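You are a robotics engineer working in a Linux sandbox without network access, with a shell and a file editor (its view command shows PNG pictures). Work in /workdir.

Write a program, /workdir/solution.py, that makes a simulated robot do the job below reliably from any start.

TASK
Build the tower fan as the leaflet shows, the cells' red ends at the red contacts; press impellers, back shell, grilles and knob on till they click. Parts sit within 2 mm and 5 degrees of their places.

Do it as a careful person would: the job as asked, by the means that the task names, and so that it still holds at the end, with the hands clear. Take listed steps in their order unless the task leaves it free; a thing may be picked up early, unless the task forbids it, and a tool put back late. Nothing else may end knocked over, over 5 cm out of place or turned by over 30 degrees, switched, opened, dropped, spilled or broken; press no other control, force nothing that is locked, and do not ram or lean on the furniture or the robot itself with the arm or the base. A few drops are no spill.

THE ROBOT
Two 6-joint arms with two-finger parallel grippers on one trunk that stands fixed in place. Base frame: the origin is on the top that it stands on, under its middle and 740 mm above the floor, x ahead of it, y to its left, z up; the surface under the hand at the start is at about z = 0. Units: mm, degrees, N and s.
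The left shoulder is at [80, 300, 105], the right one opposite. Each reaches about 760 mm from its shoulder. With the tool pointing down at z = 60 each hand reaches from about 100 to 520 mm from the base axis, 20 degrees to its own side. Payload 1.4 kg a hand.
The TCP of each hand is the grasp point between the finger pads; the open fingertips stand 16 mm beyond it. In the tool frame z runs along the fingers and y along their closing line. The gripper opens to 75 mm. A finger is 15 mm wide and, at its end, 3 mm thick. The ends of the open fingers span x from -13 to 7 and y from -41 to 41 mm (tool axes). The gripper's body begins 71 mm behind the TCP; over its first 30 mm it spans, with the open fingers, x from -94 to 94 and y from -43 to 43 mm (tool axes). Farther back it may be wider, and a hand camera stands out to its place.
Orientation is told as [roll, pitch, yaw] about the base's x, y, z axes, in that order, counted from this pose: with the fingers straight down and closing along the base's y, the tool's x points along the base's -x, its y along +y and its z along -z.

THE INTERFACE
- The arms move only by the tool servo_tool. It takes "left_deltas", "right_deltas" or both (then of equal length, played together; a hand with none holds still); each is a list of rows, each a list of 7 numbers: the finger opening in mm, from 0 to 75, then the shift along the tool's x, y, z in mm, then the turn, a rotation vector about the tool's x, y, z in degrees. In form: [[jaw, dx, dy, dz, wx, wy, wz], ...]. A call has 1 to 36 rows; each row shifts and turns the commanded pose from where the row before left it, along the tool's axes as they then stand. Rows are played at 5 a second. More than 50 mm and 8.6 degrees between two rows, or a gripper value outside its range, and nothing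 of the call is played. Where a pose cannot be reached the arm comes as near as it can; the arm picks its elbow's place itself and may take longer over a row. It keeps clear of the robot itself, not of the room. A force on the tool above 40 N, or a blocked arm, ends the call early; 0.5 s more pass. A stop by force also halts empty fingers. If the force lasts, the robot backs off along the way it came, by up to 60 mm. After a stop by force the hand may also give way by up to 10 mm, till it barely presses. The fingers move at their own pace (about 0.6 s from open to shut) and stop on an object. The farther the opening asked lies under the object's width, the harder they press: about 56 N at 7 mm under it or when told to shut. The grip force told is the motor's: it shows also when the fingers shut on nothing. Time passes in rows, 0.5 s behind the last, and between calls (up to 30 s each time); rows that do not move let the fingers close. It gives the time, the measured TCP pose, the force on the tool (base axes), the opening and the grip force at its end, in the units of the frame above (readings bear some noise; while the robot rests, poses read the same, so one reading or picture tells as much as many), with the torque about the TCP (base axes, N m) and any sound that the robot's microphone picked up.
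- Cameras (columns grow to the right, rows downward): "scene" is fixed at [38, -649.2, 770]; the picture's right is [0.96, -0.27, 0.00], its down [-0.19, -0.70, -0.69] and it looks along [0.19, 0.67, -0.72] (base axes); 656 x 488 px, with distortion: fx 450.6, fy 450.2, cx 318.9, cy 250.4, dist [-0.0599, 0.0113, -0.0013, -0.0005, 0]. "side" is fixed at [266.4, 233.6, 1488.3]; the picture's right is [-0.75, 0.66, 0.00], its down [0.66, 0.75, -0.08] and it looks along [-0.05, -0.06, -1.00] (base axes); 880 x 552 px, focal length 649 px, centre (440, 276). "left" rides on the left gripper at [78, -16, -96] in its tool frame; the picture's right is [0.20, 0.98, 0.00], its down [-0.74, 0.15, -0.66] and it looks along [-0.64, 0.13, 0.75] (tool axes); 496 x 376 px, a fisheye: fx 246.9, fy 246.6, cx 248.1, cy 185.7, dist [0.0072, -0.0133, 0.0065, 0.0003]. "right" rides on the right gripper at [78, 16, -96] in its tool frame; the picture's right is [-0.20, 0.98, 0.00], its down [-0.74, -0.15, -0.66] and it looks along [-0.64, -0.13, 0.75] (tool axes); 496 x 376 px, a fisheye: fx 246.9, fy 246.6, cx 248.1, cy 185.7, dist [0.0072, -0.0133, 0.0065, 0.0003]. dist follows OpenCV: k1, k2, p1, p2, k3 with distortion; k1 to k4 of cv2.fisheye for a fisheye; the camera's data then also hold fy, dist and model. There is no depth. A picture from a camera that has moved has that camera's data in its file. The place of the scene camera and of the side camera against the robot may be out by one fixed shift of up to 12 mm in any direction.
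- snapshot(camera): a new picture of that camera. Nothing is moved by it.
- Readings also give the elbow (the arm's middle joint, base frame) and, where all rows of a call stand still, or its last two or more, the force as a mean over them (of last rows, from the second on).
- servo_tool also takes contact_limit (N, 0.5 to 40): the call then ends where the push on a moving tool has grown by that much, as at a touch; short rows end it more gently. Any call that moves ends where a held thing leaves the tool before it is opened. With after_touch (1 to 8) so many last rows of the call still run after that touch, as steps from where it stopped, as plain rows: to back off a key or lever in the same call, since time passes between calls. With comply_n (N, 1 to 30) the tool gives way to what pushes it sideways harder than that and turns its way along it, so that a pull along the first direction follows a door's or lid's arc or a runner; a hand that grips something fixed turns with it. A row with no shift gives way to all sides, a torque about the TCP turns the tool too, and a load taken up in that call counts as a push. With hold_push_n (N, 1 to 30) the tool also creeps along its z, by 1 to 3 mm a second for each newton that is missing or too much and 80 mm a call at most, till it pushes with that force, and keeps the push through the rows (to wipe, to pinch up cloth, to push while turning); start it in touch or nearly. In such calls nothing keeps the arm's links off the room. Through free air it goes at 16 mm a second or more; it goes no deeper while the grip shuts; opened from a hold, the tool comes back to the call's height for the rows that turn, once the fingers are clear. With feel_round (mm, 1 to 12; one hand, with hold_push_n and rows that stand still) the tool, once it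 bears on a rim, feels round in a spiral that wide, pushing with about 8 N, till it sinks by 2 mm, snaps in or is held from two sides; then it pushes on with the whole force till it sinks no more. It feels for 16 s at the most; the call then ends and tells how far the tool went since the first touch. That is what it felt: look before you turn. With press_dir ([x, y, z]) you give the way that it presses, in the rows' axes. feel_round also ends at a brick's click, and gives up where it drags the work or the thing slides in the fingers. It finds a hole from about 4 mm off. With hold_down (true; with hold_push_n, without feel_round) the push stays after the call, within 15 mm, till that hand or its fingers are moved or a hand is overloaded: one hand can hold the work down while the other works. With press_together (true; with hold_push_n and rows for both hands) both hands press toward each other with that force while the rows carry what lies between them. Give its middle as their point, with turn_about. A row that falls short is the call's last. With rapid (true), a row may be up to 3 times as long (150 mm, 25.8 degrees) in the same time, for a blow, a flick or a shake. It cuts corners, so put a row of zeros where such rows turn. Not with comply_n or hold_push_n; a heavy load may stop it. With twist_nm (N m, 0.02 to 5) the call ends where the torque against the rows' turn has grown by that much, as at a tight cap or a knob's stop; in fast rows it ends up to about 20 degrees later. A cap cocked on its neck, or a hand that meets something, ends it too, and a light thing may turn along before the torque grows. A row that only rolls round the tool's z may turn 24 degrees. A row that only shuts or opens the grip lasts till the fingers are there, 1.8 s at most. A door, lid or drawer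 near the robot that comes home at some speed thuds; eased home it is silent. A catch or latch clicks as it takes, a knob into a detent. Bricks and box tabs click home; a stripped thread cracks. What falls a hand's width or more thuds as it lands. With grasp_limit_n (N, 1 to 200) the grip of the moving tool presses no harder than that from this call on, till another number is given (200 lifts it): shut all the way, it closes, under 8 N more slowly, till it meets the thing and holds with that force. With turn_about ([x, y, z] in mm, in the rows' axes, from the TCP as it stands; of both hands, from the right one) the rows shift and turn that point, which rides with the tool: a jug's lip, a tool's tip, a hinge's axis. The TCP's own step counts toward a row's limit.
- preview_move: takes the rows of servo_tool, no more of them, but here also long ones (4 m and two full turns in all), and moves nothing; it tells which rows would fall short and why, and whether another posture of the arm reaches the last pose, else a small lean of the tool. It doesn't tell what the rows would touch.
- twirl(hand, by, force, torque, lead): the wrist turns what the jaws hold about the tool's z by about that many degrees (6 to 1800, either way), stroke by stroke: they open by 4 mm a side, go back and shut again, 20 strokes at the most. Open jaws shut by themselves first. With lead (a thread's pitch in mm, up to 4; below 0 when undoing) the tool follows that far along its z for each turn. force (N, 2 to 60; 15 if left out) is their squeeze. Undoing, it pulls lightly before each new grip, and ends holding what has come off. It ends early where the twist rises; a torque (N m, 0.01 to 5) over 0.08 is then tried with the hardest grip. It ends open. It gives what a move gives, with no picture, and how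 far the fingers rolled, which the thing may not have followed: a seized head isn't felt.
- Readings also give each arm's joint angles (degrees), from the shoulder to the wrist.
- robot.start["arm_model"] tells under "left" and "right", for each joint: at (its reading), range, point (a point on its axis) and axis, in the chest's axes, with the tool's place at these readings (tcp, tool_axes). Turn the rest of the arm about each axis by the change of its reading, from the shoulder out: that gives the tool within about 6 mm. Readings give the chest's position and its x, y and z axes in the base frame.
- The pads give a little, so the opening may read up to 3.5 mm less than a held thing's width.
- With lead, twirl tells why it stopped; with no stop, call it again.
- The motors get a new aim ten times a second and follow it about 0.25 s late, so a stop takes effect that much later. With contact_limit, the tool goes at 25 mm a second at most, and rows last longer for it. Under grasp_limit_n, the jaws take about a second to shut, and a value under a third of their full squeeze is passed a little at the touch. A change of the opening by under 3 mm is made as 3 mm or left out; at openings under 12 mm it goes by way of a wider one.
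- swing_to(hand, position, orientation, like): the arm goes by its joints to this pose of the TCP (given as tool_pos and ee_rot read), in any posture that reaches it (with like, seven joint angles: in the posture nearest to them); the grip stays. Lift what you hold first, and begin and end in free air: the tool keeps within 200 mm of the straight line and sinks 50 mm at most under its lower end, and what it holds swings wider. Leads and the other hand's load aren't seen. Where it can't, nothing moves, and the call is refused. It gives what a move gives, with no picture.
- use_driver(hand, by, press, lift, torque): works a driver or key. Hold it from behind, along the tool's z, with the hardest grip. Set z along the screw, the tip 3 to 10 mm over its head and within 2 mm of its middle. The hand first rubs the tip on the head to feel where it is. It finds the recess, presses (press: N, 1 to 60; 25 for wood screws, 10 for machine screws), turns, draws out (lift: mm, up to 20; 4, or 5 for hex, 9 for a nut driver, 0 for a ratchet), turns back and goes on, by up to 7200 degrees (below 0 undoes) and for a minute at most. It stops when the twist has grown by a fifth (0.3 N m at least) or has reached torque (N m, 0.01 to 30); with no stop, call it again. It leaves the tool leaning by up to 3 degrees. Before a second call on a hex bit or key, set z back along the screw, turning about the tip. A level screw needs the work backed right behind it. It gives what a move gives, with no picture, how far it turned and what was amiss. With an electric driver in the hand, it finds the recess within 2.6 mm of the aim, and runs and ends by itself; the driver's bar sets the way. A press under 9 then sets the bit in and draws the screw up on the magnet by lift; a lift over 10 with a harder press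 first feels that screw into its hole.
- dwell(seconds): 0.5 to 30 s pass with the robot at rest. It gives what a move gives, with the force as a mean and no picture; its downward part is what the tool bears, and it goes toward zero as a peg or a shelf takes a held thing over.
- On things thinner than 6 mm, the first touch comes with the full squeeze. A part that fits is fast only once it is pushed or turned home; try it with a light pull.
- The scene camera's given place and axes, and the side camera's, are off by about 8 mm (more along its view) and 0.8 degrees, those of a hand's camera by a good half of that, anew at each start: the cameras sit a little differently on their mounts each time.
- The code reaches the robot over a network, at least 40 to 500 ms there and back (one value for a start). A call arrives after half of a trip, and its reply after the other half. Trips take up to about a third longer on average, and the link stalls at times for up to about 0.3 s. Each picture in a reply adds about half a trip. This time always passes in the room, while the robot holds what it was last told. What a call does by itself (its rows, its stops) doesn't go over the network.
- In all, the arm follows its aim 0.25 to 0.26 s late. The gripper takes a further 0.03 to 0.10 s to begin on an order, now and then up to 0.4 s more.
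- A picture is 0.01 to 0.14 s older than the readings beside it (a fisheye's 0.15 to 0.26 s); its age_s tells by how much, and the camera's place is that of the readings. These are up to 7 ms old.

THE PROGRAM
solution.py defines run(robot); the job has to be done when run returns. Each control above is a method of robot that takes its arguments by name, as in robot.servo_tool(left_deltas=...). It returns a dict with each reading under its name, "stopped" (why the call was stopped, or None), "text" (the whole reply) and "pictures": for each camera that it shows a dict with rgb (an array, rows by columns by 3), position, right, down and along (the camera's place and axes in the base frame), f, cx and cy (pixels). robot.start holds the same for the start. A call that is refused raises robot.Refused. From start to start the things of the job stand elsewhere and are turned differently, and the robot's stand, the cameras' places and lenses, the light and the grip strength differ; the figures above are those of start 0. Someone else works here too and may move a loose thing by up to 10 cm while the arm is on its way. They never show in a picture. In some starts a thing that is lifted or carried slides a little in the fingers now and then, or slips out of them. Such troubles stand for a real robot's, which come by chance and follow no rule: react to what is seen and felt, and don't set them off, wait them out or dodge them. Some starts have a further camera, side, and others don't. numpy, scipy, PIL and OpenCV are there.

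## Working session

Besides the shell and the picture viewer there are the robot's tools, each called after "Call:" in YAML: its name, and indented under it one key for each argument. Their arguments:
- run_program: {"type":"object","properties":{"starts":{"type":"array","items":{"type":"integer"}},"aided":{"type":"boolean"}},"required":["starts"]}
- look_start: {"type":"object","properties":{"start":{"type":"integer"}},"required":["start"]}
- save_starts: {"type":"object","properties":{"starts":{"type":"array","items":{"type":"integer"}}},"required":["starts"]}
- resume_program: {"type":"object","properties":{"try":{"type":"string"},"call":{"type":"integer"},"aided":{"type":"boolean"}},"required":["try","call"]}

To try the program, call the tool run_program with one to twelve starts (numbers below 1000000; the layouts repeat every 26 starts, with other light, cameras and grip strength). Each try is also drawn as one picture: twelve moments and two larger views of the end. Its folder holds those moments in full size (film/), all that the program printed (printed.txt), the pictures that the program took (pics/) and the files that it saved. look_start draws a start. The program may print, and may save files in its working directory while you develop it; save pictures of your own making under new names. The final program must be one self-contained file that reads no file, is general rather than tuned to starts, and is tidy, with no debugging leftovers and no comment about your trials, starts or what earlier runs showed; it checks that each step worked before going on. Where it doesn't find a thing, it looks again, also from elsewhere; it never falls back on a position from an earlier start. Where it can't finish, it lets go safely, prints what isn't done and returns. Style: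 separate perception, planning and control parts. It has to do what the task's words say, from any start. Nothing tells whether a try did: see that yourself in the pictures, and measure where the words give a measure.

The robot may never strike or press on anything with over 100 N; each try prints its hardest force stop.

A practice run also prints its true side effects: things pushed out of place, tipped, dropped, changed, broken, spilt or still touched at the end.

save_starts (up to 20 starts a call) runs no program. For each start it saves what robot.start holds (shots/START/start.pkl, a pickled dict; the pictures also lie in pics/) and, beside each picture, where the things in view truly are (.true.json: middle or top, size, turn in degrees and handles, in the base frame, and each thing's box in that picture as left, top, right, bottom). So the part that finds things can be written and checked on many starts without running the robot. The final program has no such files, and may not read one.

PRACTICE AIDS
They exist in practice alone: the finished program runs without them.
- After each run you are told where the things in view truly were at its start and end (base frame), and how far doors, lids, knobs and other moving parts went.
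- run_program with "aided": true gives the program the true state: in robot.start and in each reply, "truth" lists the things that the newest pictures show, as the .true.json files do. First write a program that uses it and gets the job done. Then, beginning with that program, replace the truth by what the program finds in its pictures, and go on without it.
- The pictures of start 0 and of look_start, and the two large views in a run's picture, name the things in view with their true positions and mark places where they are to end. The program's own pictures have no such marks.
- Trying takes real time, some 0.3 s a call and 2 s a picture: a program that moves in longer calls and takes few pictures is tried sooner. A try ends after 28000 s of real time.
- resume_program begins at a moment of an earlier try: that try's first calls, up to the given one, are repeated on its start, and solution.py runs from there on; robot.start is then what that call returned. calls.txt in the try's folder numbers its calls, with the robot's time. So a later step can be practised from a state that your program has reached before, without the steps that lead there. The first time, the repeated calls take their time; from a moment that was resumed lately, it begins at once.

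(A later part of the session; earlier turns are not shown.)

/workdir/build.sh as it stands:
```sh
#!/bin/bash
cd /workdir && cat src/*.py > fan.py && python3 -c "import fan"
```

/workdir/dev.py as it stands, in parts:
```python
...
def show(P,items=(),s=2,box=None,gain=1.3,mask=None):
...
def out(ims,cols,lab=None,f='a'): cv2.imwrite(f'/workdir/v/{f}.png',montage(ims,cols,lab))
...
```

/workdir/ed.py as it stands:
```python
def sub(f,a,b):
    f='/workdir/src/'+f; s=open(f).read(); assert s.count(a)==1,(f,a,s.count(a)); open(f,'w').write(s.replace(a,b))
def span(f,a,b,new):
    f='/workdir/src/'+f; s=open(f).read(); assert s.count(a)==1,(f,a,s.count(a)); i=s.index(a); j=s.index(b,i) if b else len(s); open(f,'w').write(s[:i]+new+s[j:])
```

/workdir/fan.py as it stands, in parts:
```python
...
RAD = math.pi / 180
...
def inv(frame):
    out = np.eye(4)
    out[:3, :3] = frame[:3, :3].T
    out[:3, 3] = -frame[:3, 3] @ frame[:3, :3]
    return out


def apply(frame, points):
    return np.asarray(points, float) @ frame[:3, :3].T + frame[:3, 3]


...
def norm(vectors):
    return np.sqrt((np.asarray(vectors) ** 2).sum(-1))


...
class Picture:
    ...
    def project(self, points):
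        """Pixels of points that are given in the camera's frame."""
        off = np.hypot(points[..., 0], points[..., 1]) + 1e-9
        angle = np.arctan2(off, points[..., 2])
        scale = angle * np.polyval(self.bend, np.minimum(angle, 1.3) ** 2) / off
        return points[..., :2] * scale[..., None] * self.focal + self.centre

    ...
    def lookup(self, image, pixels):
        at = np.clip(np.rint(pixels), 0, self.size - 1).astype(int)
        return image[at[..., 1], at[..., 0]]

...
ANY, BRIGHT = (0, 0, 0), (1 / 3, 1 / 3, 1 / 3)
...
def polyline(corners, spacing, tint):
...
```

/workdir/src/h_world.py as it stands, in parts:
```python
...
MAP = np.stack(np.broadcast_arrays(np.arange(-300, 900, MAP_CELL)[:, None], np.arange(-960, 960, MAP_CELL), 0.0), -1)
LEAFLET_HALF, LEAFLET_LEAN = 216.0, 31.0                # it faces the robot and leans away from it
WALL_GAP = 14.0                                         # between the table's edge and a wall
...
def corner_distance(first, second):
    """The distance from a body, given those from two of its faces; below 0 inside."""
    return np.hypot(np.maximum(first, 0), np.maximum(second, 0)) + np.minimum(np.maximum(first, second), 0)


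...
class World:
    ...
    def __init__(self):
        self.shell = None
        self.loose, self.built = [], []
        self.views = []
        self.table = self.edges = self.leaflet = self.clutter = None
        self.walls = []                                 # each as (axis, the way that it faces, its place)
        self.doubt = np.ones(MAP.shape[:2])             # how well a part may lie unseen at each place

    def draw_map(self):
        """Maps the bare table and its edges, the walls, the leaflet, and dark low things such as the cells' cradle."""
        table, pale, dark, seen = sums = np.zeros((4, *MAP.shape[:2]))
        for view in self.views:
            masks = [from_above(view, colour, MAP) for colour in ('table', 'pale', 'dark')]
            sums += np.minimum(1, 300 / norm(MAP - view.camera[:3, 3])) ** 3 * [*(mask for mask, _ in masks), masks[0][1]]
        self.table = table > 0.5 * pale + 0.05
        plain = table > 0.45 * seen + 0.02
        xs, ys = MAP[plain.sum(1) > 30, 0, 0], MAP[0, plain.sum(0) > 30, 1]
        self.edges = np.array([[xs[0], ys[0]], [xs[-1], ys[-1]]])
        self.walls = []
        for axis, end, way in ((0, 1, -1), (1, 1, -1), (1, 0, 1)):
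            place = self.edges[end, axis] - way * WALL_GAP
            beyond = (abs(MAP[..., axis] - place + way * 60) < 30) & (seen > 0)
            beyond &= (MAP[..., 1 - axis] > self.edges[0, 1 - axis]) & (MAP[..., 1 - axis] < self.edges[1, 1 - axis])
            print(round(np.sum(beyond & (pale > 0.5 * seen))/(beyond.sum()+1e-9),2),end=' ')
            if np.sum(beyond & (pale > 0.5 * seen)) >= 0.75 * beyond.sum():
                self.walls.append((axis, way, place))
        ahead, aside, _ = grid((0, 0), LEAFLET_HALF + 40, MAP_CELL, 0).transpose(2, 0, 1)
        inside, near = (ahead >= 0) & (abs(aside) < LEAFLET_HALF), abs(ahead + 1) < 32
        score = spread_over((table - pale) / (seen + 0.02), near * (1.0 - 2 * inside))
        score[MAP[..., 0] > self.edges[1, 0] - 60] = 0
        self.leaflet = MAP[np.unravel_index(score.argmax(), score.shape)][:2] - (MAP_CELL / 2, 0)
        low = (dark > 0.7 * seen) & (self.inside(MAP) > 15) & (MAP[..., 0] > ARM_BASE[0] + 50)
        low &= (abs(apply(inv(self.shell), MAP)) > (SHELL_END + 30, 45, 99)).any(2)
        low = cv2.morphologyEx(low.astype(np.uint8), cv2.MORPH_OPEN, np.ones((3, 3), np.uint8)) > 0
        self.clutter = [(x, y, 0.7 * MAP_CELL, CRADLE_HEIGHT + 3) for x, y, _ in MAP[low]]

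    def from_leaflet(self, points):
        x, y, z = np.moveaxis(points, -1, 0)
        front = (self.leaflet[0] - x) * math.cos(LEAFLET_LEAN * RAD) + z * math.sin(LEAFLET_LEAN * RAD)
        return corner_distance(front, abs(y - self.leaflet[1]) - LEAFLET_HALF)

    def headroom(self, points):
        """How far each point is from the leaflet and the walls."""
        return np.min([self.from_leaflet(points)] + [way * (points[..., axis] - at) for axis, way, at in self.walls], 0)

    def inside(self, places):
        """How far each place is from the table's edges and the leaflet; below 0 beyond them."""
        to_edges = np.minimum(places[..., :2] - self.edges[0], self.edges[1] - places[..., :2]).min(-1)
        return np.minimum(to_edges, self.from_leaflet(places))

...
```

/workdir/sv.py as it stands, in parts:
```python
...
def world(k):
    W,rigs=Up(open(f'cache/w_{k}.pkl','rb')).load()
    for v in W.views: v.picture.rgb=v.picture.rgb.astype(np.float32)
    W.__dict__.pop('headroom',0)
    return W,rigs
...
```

View /workdir/v/a.png

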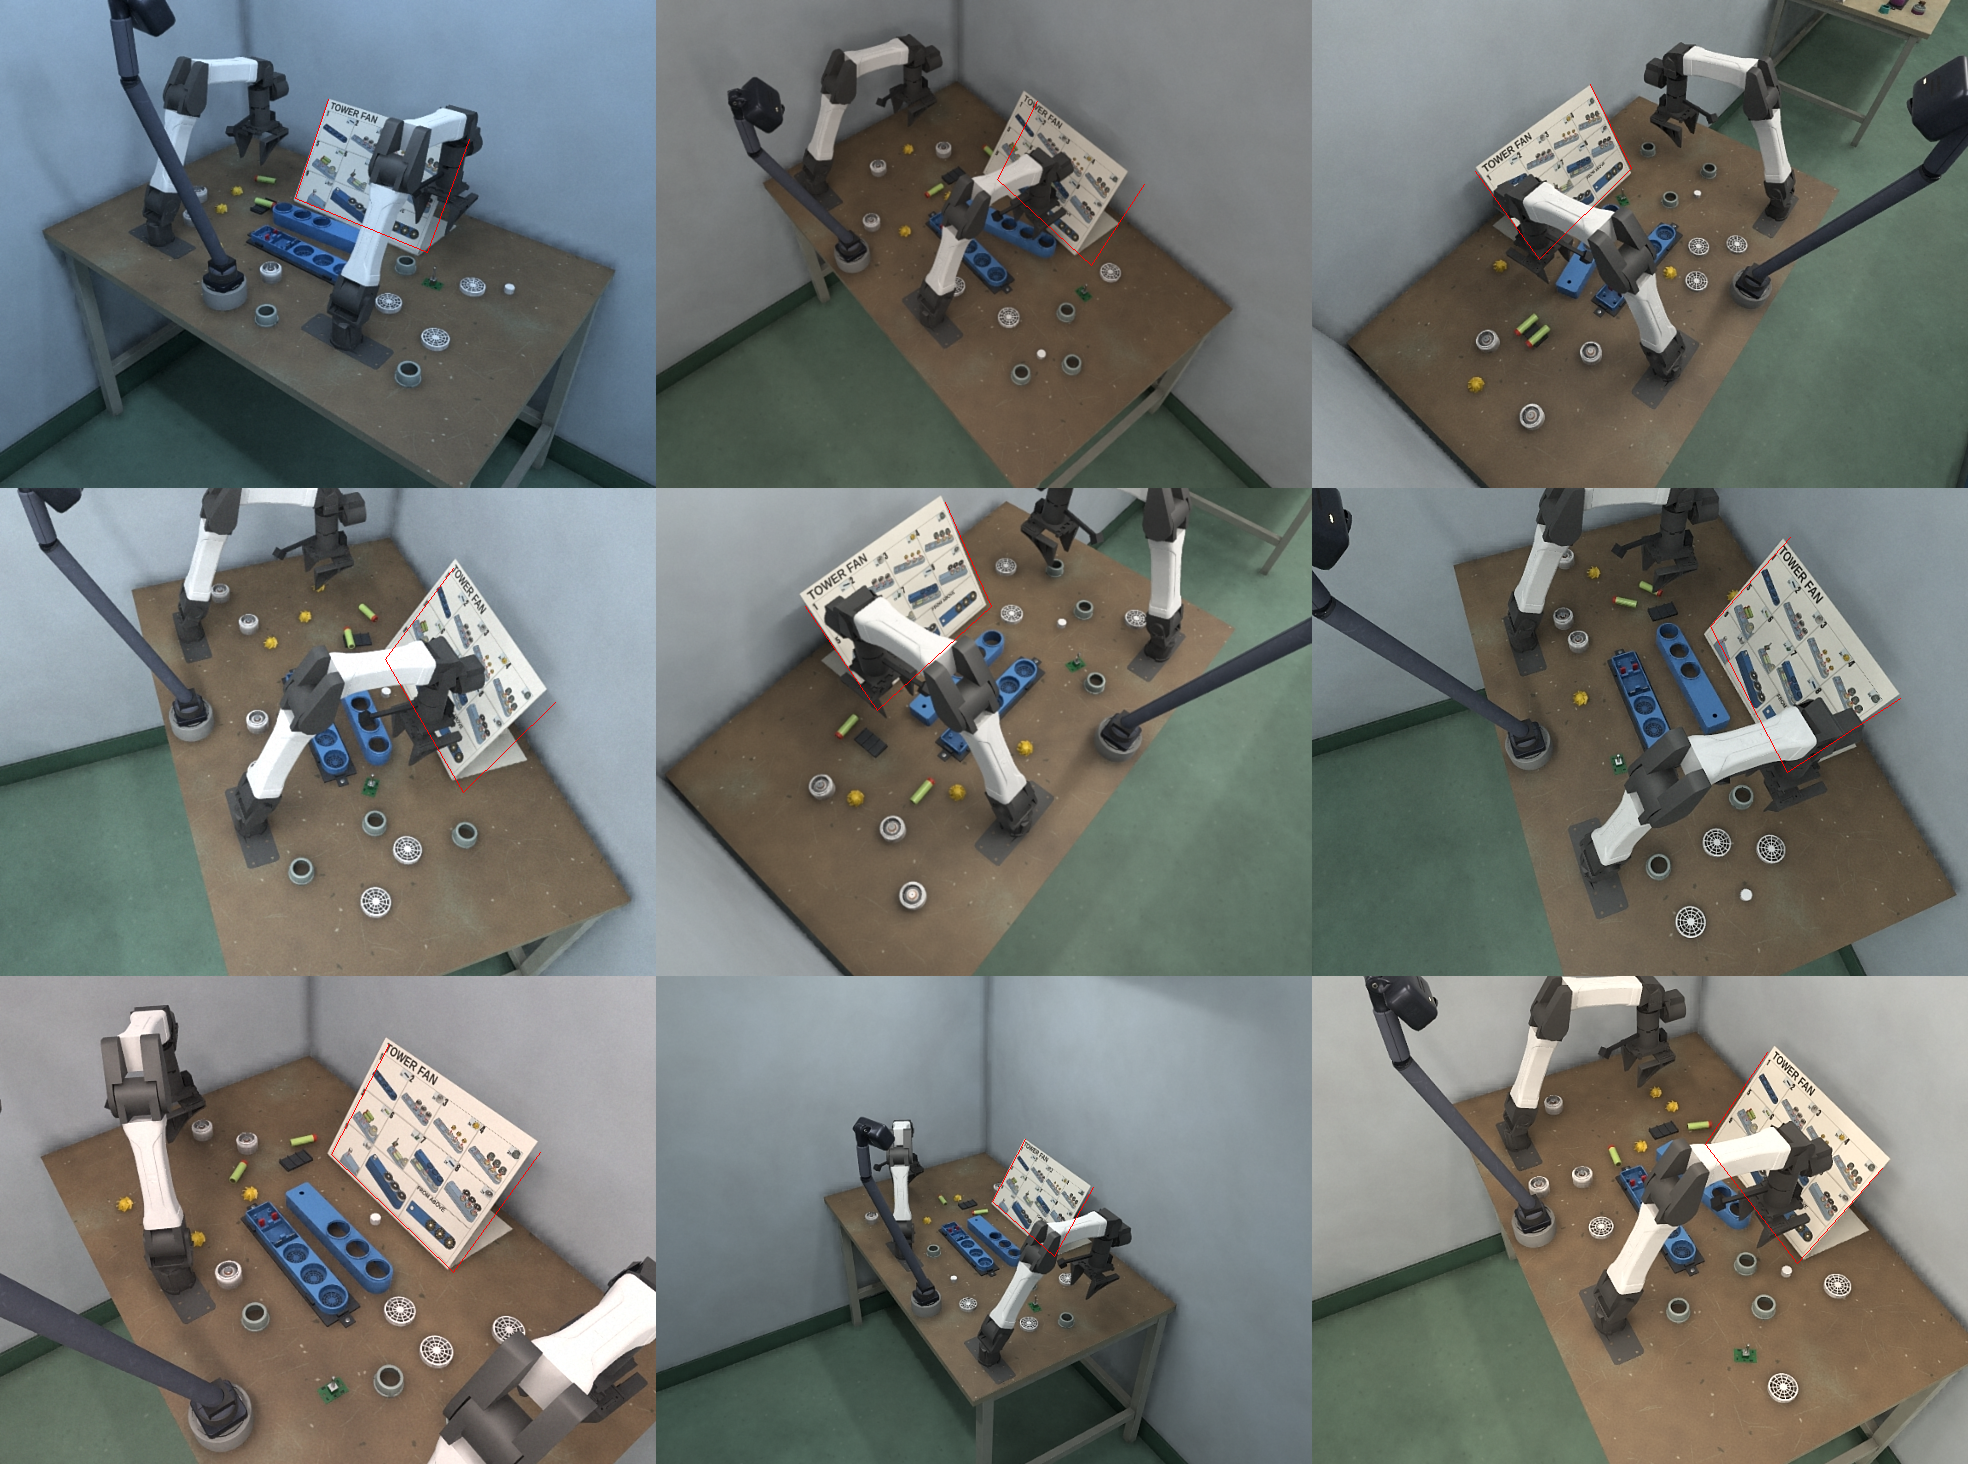

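```bash
cd /workdir && export OMP_NUM_THREADS=1 && python3 - <<'E'
from ed import *
f='h_world.py'
span(f,"        self.walls = []\n        for axis, end","        ahead, aside, _ =","")
sub(f,"        self.walls = []                                 # each as (axis, the way that it faces, its place)\n","")
sub(f,"and its edges, the walls, the leaflet","and its edges, the leaflet")
span(f,"    def headroom(self, points):","    def inside(",'''    def headroom(self, points):
        """How far each point is from the leaflet, and from walls at the table's far edge and sides."""
        to_walls = np.minimum((self.edges[1] - points[:, :2]).min(1), points[:, 1] - self.edges[0, 1]) + WALL_GAP
        return np.minimum(to_walls, corner_distance(self.from_leaflet(points), points[:, 2] - LEAFLET_TOP))

''')
sub(f,"LEAFLET_HALF, LEAFLET_LEAN = 216.0, 31.0                # it faces the robot and leans away from it","LEAFLET_HALF, LEAFLET_TOP, LEAFLET_LEAN = 214, 270, 31  # it faces the robot and leans away from it")
E
./build.sh; cat > t.py <<'E'
from sv import *
ims=[]
for k in (7,12,2,18,22,15):
    W,rigs=world(k); W.draw_map(); x,y=W.leaflet; t=np.tan(31*RAD)
    O=polyline([(x+270*t,y-214,270),(x,y-214,0),(x,y+214,0),(x+270*t,y+214,270)],5,ANY)
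    for side in(1,-1):
        c=np.array([x+40,y+214*side,40]); 
        def sc(v):
            P=apply(inv(v.camera),c); return (P[2]/norm(P)>.6)*(1-v.picture.lookup(v.picture.hidden,v.picture.project(P)))*1000-norm(P)
        v=max(W.views,key=sc); ims.append(show(v.picture,[(inv(v.camera),O)],1,gain=1))
out(ims,4)
E
python3 t.py
```

```text
Traceback (most recent call last):
  File "/workdir/t.py", line 10, in <module>
    v=max(W.views,key=sc); ims.append(show(v.picture,[(inv(v.camera),O)],1,gain=1))
  File "/workdir/t.py", line 9, in sc
    P=apply(inv(v.camera),c); return (P[2]/norm(P)>.6)*(1-v.picture.lookup(v.picture.hidden,v.picture.project(P)))*1000-norm(P)
                                     ~~~~~~~~~~~~~~~~~~~~~~~~~~~~~~~~~~~~~~~~~~~~~~~~~~~~~~~~~~~~~~~~~~~~~~~~~~~~~^~~~~
OverflowError: Python integer 1000 out of bounds for uint8
```

View /workdir/v/a.png

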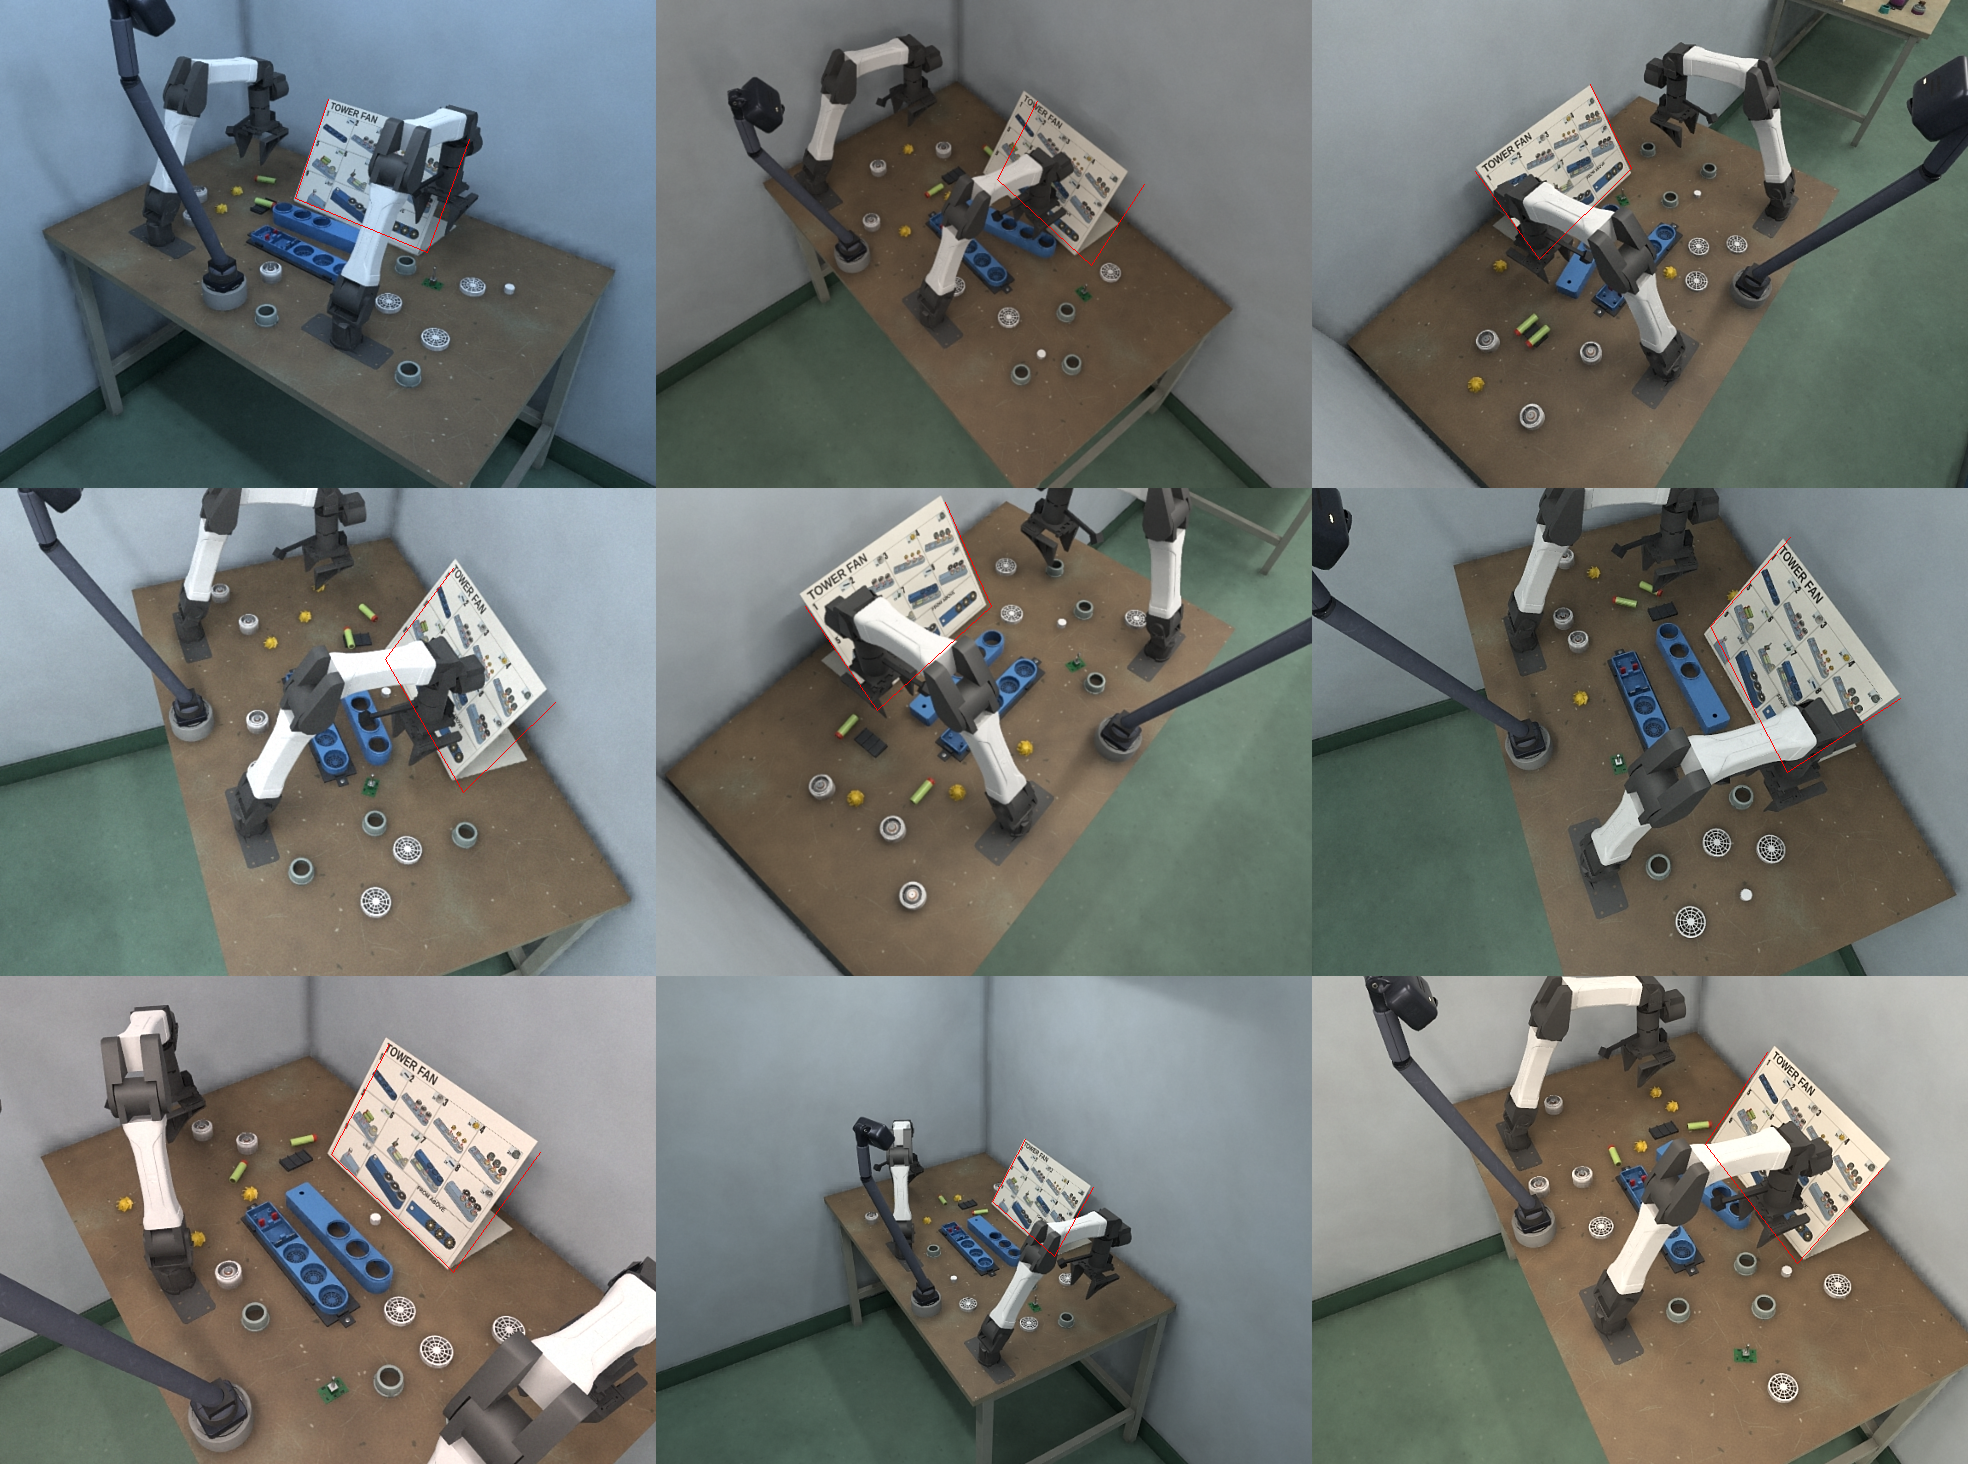

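```bash
cd /workdir && export OMP_NUM_THREADS=1 && sed -i 's/(1-v.picture/(1.-v.picture/' t.py && python3 t.py && python3 -c "
import cv2; a=cv2.imread('v/a.png'); cv2.imwrite('v/a.png',cv2.resize(a,None,fx=.75,fy=.75,interpolation=cv2.INTER_AREA))" && echo ok
```

```text
ok
```

```bash
cd /workdir && ls && wc -l src/*.py
```

```text
__pycache__
build.sh
cache
dev.py
ed.py
ex.py
fan.py
i1.pkl
i2.pkl
ins.py
lib.py
mont.py
o1.txt
o2.txt
old
pics
plantest.py
plot.py
probe.py
probe_b.pkl
runs
shells.pkl
shots
sol_dev.py
sol_survey.py
solution.py
src
start0
stops.py
summ.sh
sv.py
t.py
truths.py
v
   91 src/a_head.py
   75 src/b_kin.py
  119 src/c_pic.py
  193 src/d_shapes.py
  109 src/e_fit.py
  104 src/f_rig.py
  147 src/g_find.py
  224 src/h_world.py
  188 src/k_plan.py
  196 src/l_grasp.py
  179 src/m_arm.py
  338 src/n_job.py
 1963 total
```

View /workdir/v/a.png

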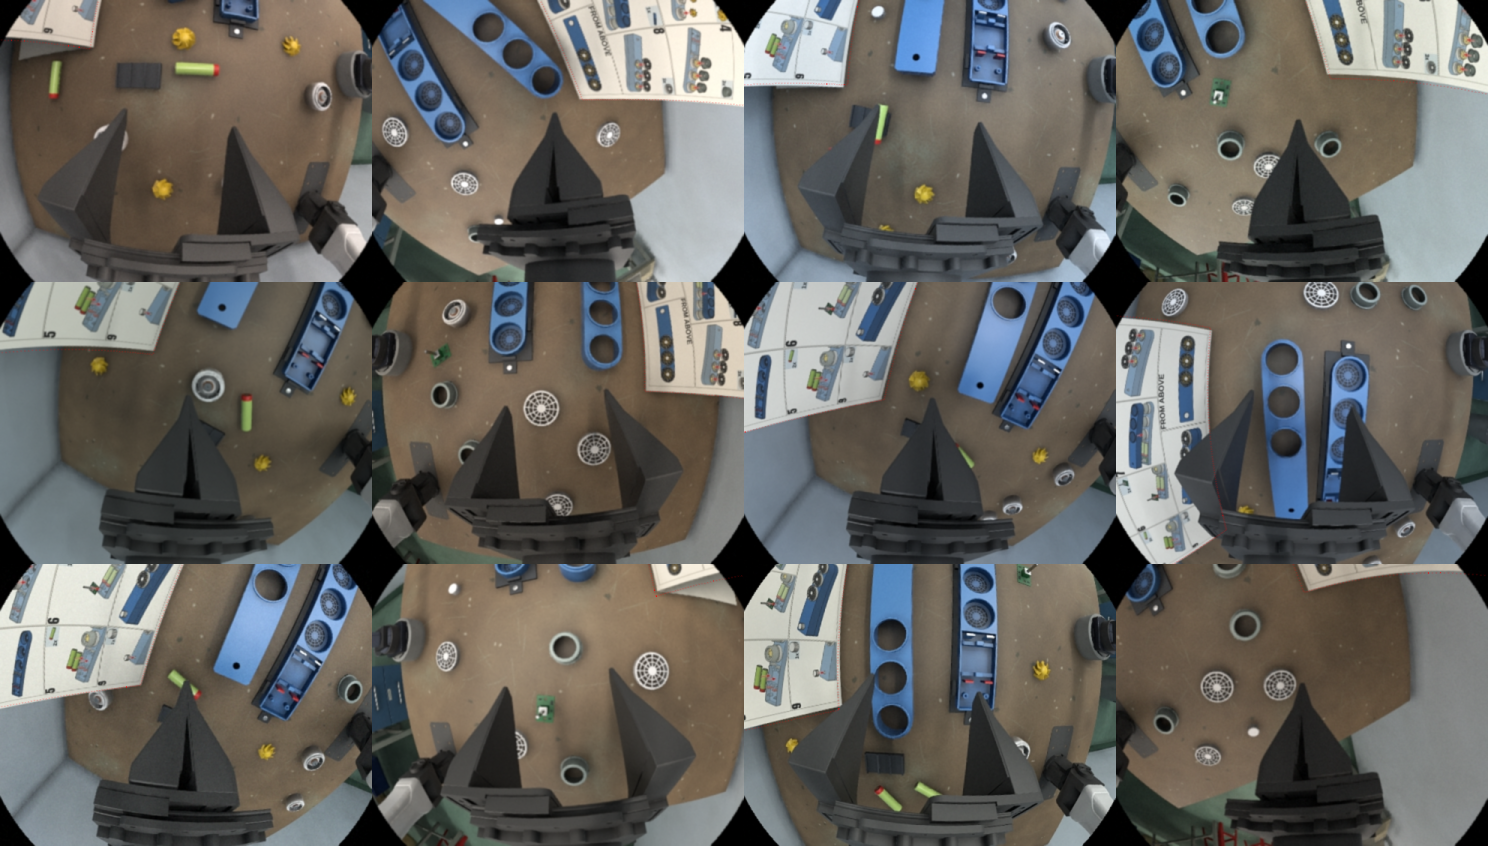

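```bash
cd /workdir && cat src/a_head.py src/b_kin.py src/c_pic.py
```

```text
"""Builds the tower fan with two arms, by sight from the hand cameras.

Units are mm, degrees and N. Poses are 4x4 matrices. A small change of pose is a
"twist": a shift followed by a rotation vector.
"""
import contextlib
import functools
import itertools
import math
from dataclasses import dataclass, field, replace
from typing import Callable

import cv2
import numpy as np

RAD = math.pi / 180
SIDES = {'left': 1, 'right': -1}


class Trouble(Exception):
    """A step that did not work."""


# ======================================================================= geometry

def rot(vector):
    return cv2.Rodrigues(np.array(vector, float) * RAD)[0]


def rotvec(matrix):
    sine = np.array([matrix[2, 1] - matrix[1, 2], matrix[0, 2] - matrix[2, 0], matrix[1, 0] - matrix[0, 1]]) / 2
    if matrix[0, 0] + matrix[1, 1] + matrix[2, 2] < 2.99:
        return cv2.Rodrigues(np.ascontiguousarray(matrix[:3, :3]))[0].ravel() / RAD
    return sine / np.sinc(math.asin(norm(sine)) / math.pi) / RAD


def pose(shift=(0, 0, 0), turn=(0, 0, 0)):
    out = np.eye(4)
    out[:3, :3] = rot(turn)
    out[:3, 3] = shift
    return out


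def moved(frame, twist):
    return frame @ pose(twist[:3], twist[3:])


def twist_of(frame):
    return np.concatenate([frame[:3, 3], rotvec(frame)])


def inv(frame):
    out = np.eye(4)
    out[:3, :3] = frame[:3, :3].T
    out[:3, 3] = -frame[:3, 3] @ frame[:3, :3]
    return out


def apply(frame, points):
    return np.asarray(points, float) @ frame[:3, :3].T + frame[:3, 3]


def adjoint(frame):
    """Turns a twist given in the frame into one given in its parent."""
    x, y, z = frame[:3, 3] * RAD
    out = np.zeros((6, 6))
    out[:3, :3] = out[3:, 3:] = frame[:3, :3]
    out[:3, 3:] = np.array([[0, -z, y], [z, 0, -x], [-y, x, 0]]) @ frame[:3, :3]
    return out


def norm(vectors):
    return np.sqrt((np.asarray(vectors) ** 2).sum(-1))


def yaw_of(frame):
    return math.atan2(frame[1, 0], frame[0, 0]) / RAD


def tilt_of(frame):
    return math.acos(min(1.0, max(-1.0, frame[2, 2]))) / RAD


def flat(x, y, z=0.0, yaw=0.0):
    return pose((x, y, z), (0, 0, yaw))


def wrap(angle, period=360.0):
    return (angle + period / 2) % period - period / 2


# ===================================================================== kinematics

DOWN = np.diag([-1.0, 1.0, -1.0, 1.0])                  # the tool with its fingers straight down
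ARM_BASE = np.array([60.0, 300.0, 105.0])               # of the left arm; the right one is its mirror image
SHOULDER, UPPER_ARM, FOREARM, FOREARM_BEND, WRIST = 20.0, 264.0, 252.24, 103.76, 74.0
TCP_FROM_WRIST = np.array([44.0, 0.0, 166.3])
JOINT_LOW = np.array([-148.0, -88, 36, -88, 2, -118])   # the elbow is kept from stretching out
JOINT_HIGH = np.array([173.0, 118, 175, 88, 178, 118])


def chain(side, q):
    """A point on each joint's axis, the axes, and the tool's pose."""
    swing = rot((0, 0, -side * q[0]))
    ahead, across, up = swing.T
    lean, rise = q[1] * RAD, (FOREARM_BEND - q[1] - q[2]) * RAD
    base = ARM_BASE * (1, side, 1)
    shoulder = base + SHOULDER * ahead
    elbow = shoulder + UPPER_ARM * (math.sin(lean) * ahead + math.cos(lean) * up)
    knuckle = elbow + FOREARM * (math.cos(rise) * ahead + math.sin(rise) * up)
    pitched = swing @ rot((0, q[1] + q[2] + q[3] - 180, 0))
    wrist = knuckle - WRIST * pitched[:, 2]
    tool = np.eye(4)
    tool[:3, :3] = pitched @ rot((side * (q[4] - 90), 0, 0)) @ rot((0, 0, side * q[5])) @ DOWN[:3, :3]
    tool[:3, 3] = wrist + tool[:3, :3] @ TCP_FROM_WRIST
    points = np.array([base, shoulder, elbow, knuckle, wrist, wrist])
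    axes = np.array([-side * up, across, across, across, side * pitched[:, 0], -side * tool[:3, 2]])
    return points, axes, tool


def forward(side, q):
    return chain(side, q)[2]


def jacobian(side, q, at):
    """Shift of the point `at` and turn of the tool, in base axes, for a degree of each joint."""
    points, axes, _ = chain(side, q)
    return np.vstack([np.cross(axes, at - points).T * RAD, axes.T])


def inverse(side, tool):
    """The joint angles for a pose of the tool, or None beyond the arm's length."""
    wrist = tool[:3, 3] - tool[:3, :3] @ TCP_FROM_WRIST - ARM_BASE * (1, side, 1)
    heading = math.atan2(wrist[1], wrist[0]) / RAD
    m = rot((0, 0, -heading)) @ tool[:3, :3] @ DOWN[:3, :3]
    pitch, roll, spin = math.atan2(m[0, 2], m[2, 2]), -math.asin(m[1, 2]), math.atan2(m[1, 0], m[1, 1])
    out = math.hypot(wrist[0], wrist[1]) - SHOULDER + WRIST * math.sin(pitch)
    up = wrist[2] + WRIST * math.cos(pitch)
    span = math.hypot(out, up)
    if not 30 < span < UPPER_ARM + FOREARM - 6:
        return None
    lean = math.atan2(out, up) - math.acos((UPPER_ARM ** 2 + span ** 2 - FOREARM ** 2) / (2 * UPPER_ARM * span))
    rise = math.atan2(up - UPPER_ARM * math.cos(lean), out - UPPER_ARM * math.sin(lean))
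    return np.array([-side * heading, lean / RAD, FOREARM_BEND - (lean + rise) / RAD,
                     180 - FOREARM_BEND + (pitch + rise) / RAD, 90 + side * roll / RAD, side * spin / RAD])


def joint_margin(q):
    return -99.0 if q is None else min((q - JOINT_LOW).min(), (JOINT_HIGH - q).min())


def read_tool(reply, hand):
    roll, pitch, yaw = reply[hand + '_ee_rot']
    return flat(*reply[hand + '_tool_pos'], yaw) @ pose(turn=(0, pitch, 0)) @ pose(turn=(roll, 0, 0)) @ DOWN


def read_joints(reply, hand):
    """The joint readings, made finer by the reading of the tool's pose."""
    q = np.delete(np.array(reply[hand + '_joint angles'], float), 2)
    told, model = read_tool(reply, hand), forward(SIDES[hand], q)
    weight = np.repeat([10.0, 25.0], 3)
    miss = np.concatenate([told[:3, 3] - model[:3, 3], rotvec(told @ inv(model))]) * weight
    slope = jacobian(SIDES[hand], q, model[:3, 3]) * weight[:, None]
    return q + np.linalg.solve(slope.T @ slope + np.eye(6) * 800, slope.T @ miss)


# ================================================== perception: pictures and edges

class Picture:
    """One picture of a hand's fisheye camera, with the readings that belong to it."""

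    def __init__(self, data, jaw):
        self.rgb = cv2.GaussianBlur(data['rgb'].astype(np.float32), (0, 0), 0.6)
        self.focal = np.array([data['f'], data.get('fy', data['f'])])
        self.centre = np.array([data['cx'], data['cy']])
        self.bend = np.array([*data['dist'][::-1], 1.0])
        self.size = np.array(self.rgb.shape[1::-1])
        self.jaw = jaw
        self.hidden = np.ones(self.rgb.shape[:2], np.uint8)
        cv2.circle(self.hidden, tuple(self.centre.astype(int)), int(1.08 * self.focal[0]), 0, -1)
        self.hidden[:3] = self.hidden[-3:] = self.hidden[:, :3] = self.hidden[:, -3:] = 1

    def project(self, points):
        """Pixels of points that are given in the camera's frame."""
        off = np.hypot(points[..., 0], points[..., 1]) + 1e-9
        angle = np.arctan2(off, points[..., 2])
        scale = angle * np.polyval(self.bend, np.minimum(angle, 1.3) ** 2) / off
        return points[..., :2] * scale[..., None] * self.focal + self.centre

    def rays(self, pixels):
        plane = (np.asarray(pixels, float) - self.centre) / self.focal
        angle = off = norm(plane) + 1e-9
        for _ in range(3):
            angle = off / np.polyval(self.bend, angle ** 2)
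        return np.concatenate([plane * (np.sin(angle) / off)[..., None], np.cos(angle)[..., None]], -1)

    def lookup(self, image, pixels):
        at = np.clip(np.rint(pixels), 0, self.size - 1).astype(int)
        return image[at[..., 1], at[..., 0]]

    def sample(self, pixels):
        return cv2.remap(self.rgb, pixels.astype(np.float32), None, cv2.INTER_LINEAR, borderMode=cv2.BORDER_REPLICATE)

    def cover(self, mask, points, margin):
        """Marks in the mask the hull of points that are given in the camera's frame."""
        hull = cv2.convexHull(np.rint(self.project(points)).astype(np.int32))
        cv2.fillConvexPoly(mask, hull, 1)
        if margin:
            cv2.polylines(mask, [hull], True, 1, 2 * margin)

    def find_edges(self, pixels, normals, tint, reach):
        """How far along each normal the nearest good edge lies, and its strength.

        The tint of an edge is the way that the colour changes along its normal; zeros stand for any change.
        """
        steps = np.arange(-reach - 1, reach + 1.1, 0.5)
        line = pixels[:, None] + steps[:, None] * normals[:, None]
        aside = normals[:, None, ::-1] * (1, -1)
        profile = (self.sample(line - aside) + self.sample(line) + self.sample(line + aside)) / 3
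        change = profile[:, 2:] - profile[:, :-2]
        slope = np.where(tint.any(1)[:, None], (change * tint[:, None]).sum(2), norm(change) / math.sqrt(3))
        before, middle, after = slope[:, :-2], slope[:, 1:-1], slope[:, 2:]
        steps = steps[2:-2]
        merit = np.where((middle >= before) & (middle > after), middle * np.exp(-0.5 * (steps / reach) ** 2), 0)
        pick = np.arange(len(pixels)), merit.argmax(1)
        before, middle, after = before[pick], middle[pick], after[pick]
        offset = steps[pick[1]] + 0.25 * (before - after) / np.minimum(before - 2 * middle + after, -1e-6)
        found = merit[pick] > 0
        return np.where(found, offset, 0), np.where(found, middle, 0)


# An outline is an array with a row for each point of a thing's edges: the point, the edge's direction, and its
# tint, which is how the colour on the edge's left differs from that on its right.
ANY, BRIGHT = (0, 0, 0), (1 / 3, 1 / 3, 1 / 3)
RED, GREEN, BLUE = (1, 0, 0), (0, 1, 0), (0, 0, 1)


def edge_rows(points, directions, tint):
    return np.hstack([points, np.broadcast_to(directions, points.shape), np.broadcast_to(tint, points.shape)])


def polyline(corners, spacing, tint):
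    rows = []
    for start, end in itertools.pairwise(np.array(corners, float)):
        length = norm(end - start)
        count = max(1, round(length / spacing))
        rows.append(edge_rows(start + np.outer((np.arange(count) + 0.5) / count, end - start),
                              (end - start) / length, tint))
    return np.vstack(rows)


def arc(centre, radius, spacing, tint, start=0.0, end=360.0):
    """A level arc; seen from above, its inside is on the left when the angle grows."""
    count = max(1, round(abs(end - start) * RAD * radius / spacing))
    angle = (start + (end - start) * (np.arange(count) + 0.5) / count) * RAD
    x, y, z = np.cos(angle), np.sin(angle), np.zeros(count)
    return edge_rows(centre + radius * np.stack([x, y, z], 1), np.sign(end - start) * np.stack([-y, x, z], 1), tint)


def match_outline(picture, outline, seen_at, reach, hidden):
    """Matches an outline, whose pose in the camera's frame is seen_at, with the picture's edges.

    Gives for each point in view: how far off its edge lies, the edge's strength, and how the point moves
    across the edge with a twist of the thing.
    """
    points = apply(seen_at, outline[:, :3])
    pixels = picture.project(points)
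    shown = picture.lookup(hidden, pixels) == 0
    outline, points, pixels = outline[shown], points[shown], pixels[shown]
    if not len(outline):
        return np.zeros(0), np.zeros(0), np.zeros((0, 6))
    drift = (picture.project(points[:, None] + 0.01 * seen_at[:3, :3].T) - pixels[:, None]) / 0.01
    along = (outline[:, 3:6, None] * drift).sum(1)
    normals = along[:, ::-1] * (1, -1) / (norm(along)[:, None] + 1e-9)
    offset, strength = picture.find_edges(pixels, normals, outline[:, 6:], reach)
    slope = (drift * normals[:, None]).sum(2)
    return offset, strength, np.hstack([slope, np.cross(outline[:, :3], slope) * RAD])


def edge_weights(offset, strength, reach):
    """Weak and far edges count little."""
    spread = max(0.45, reach / 3.5)
    return np.clip(strength / 6 - 0.3, 0, 1) / (spread ** 2 + offset ** 2) * (abs(offset) < 4 * spread)
```

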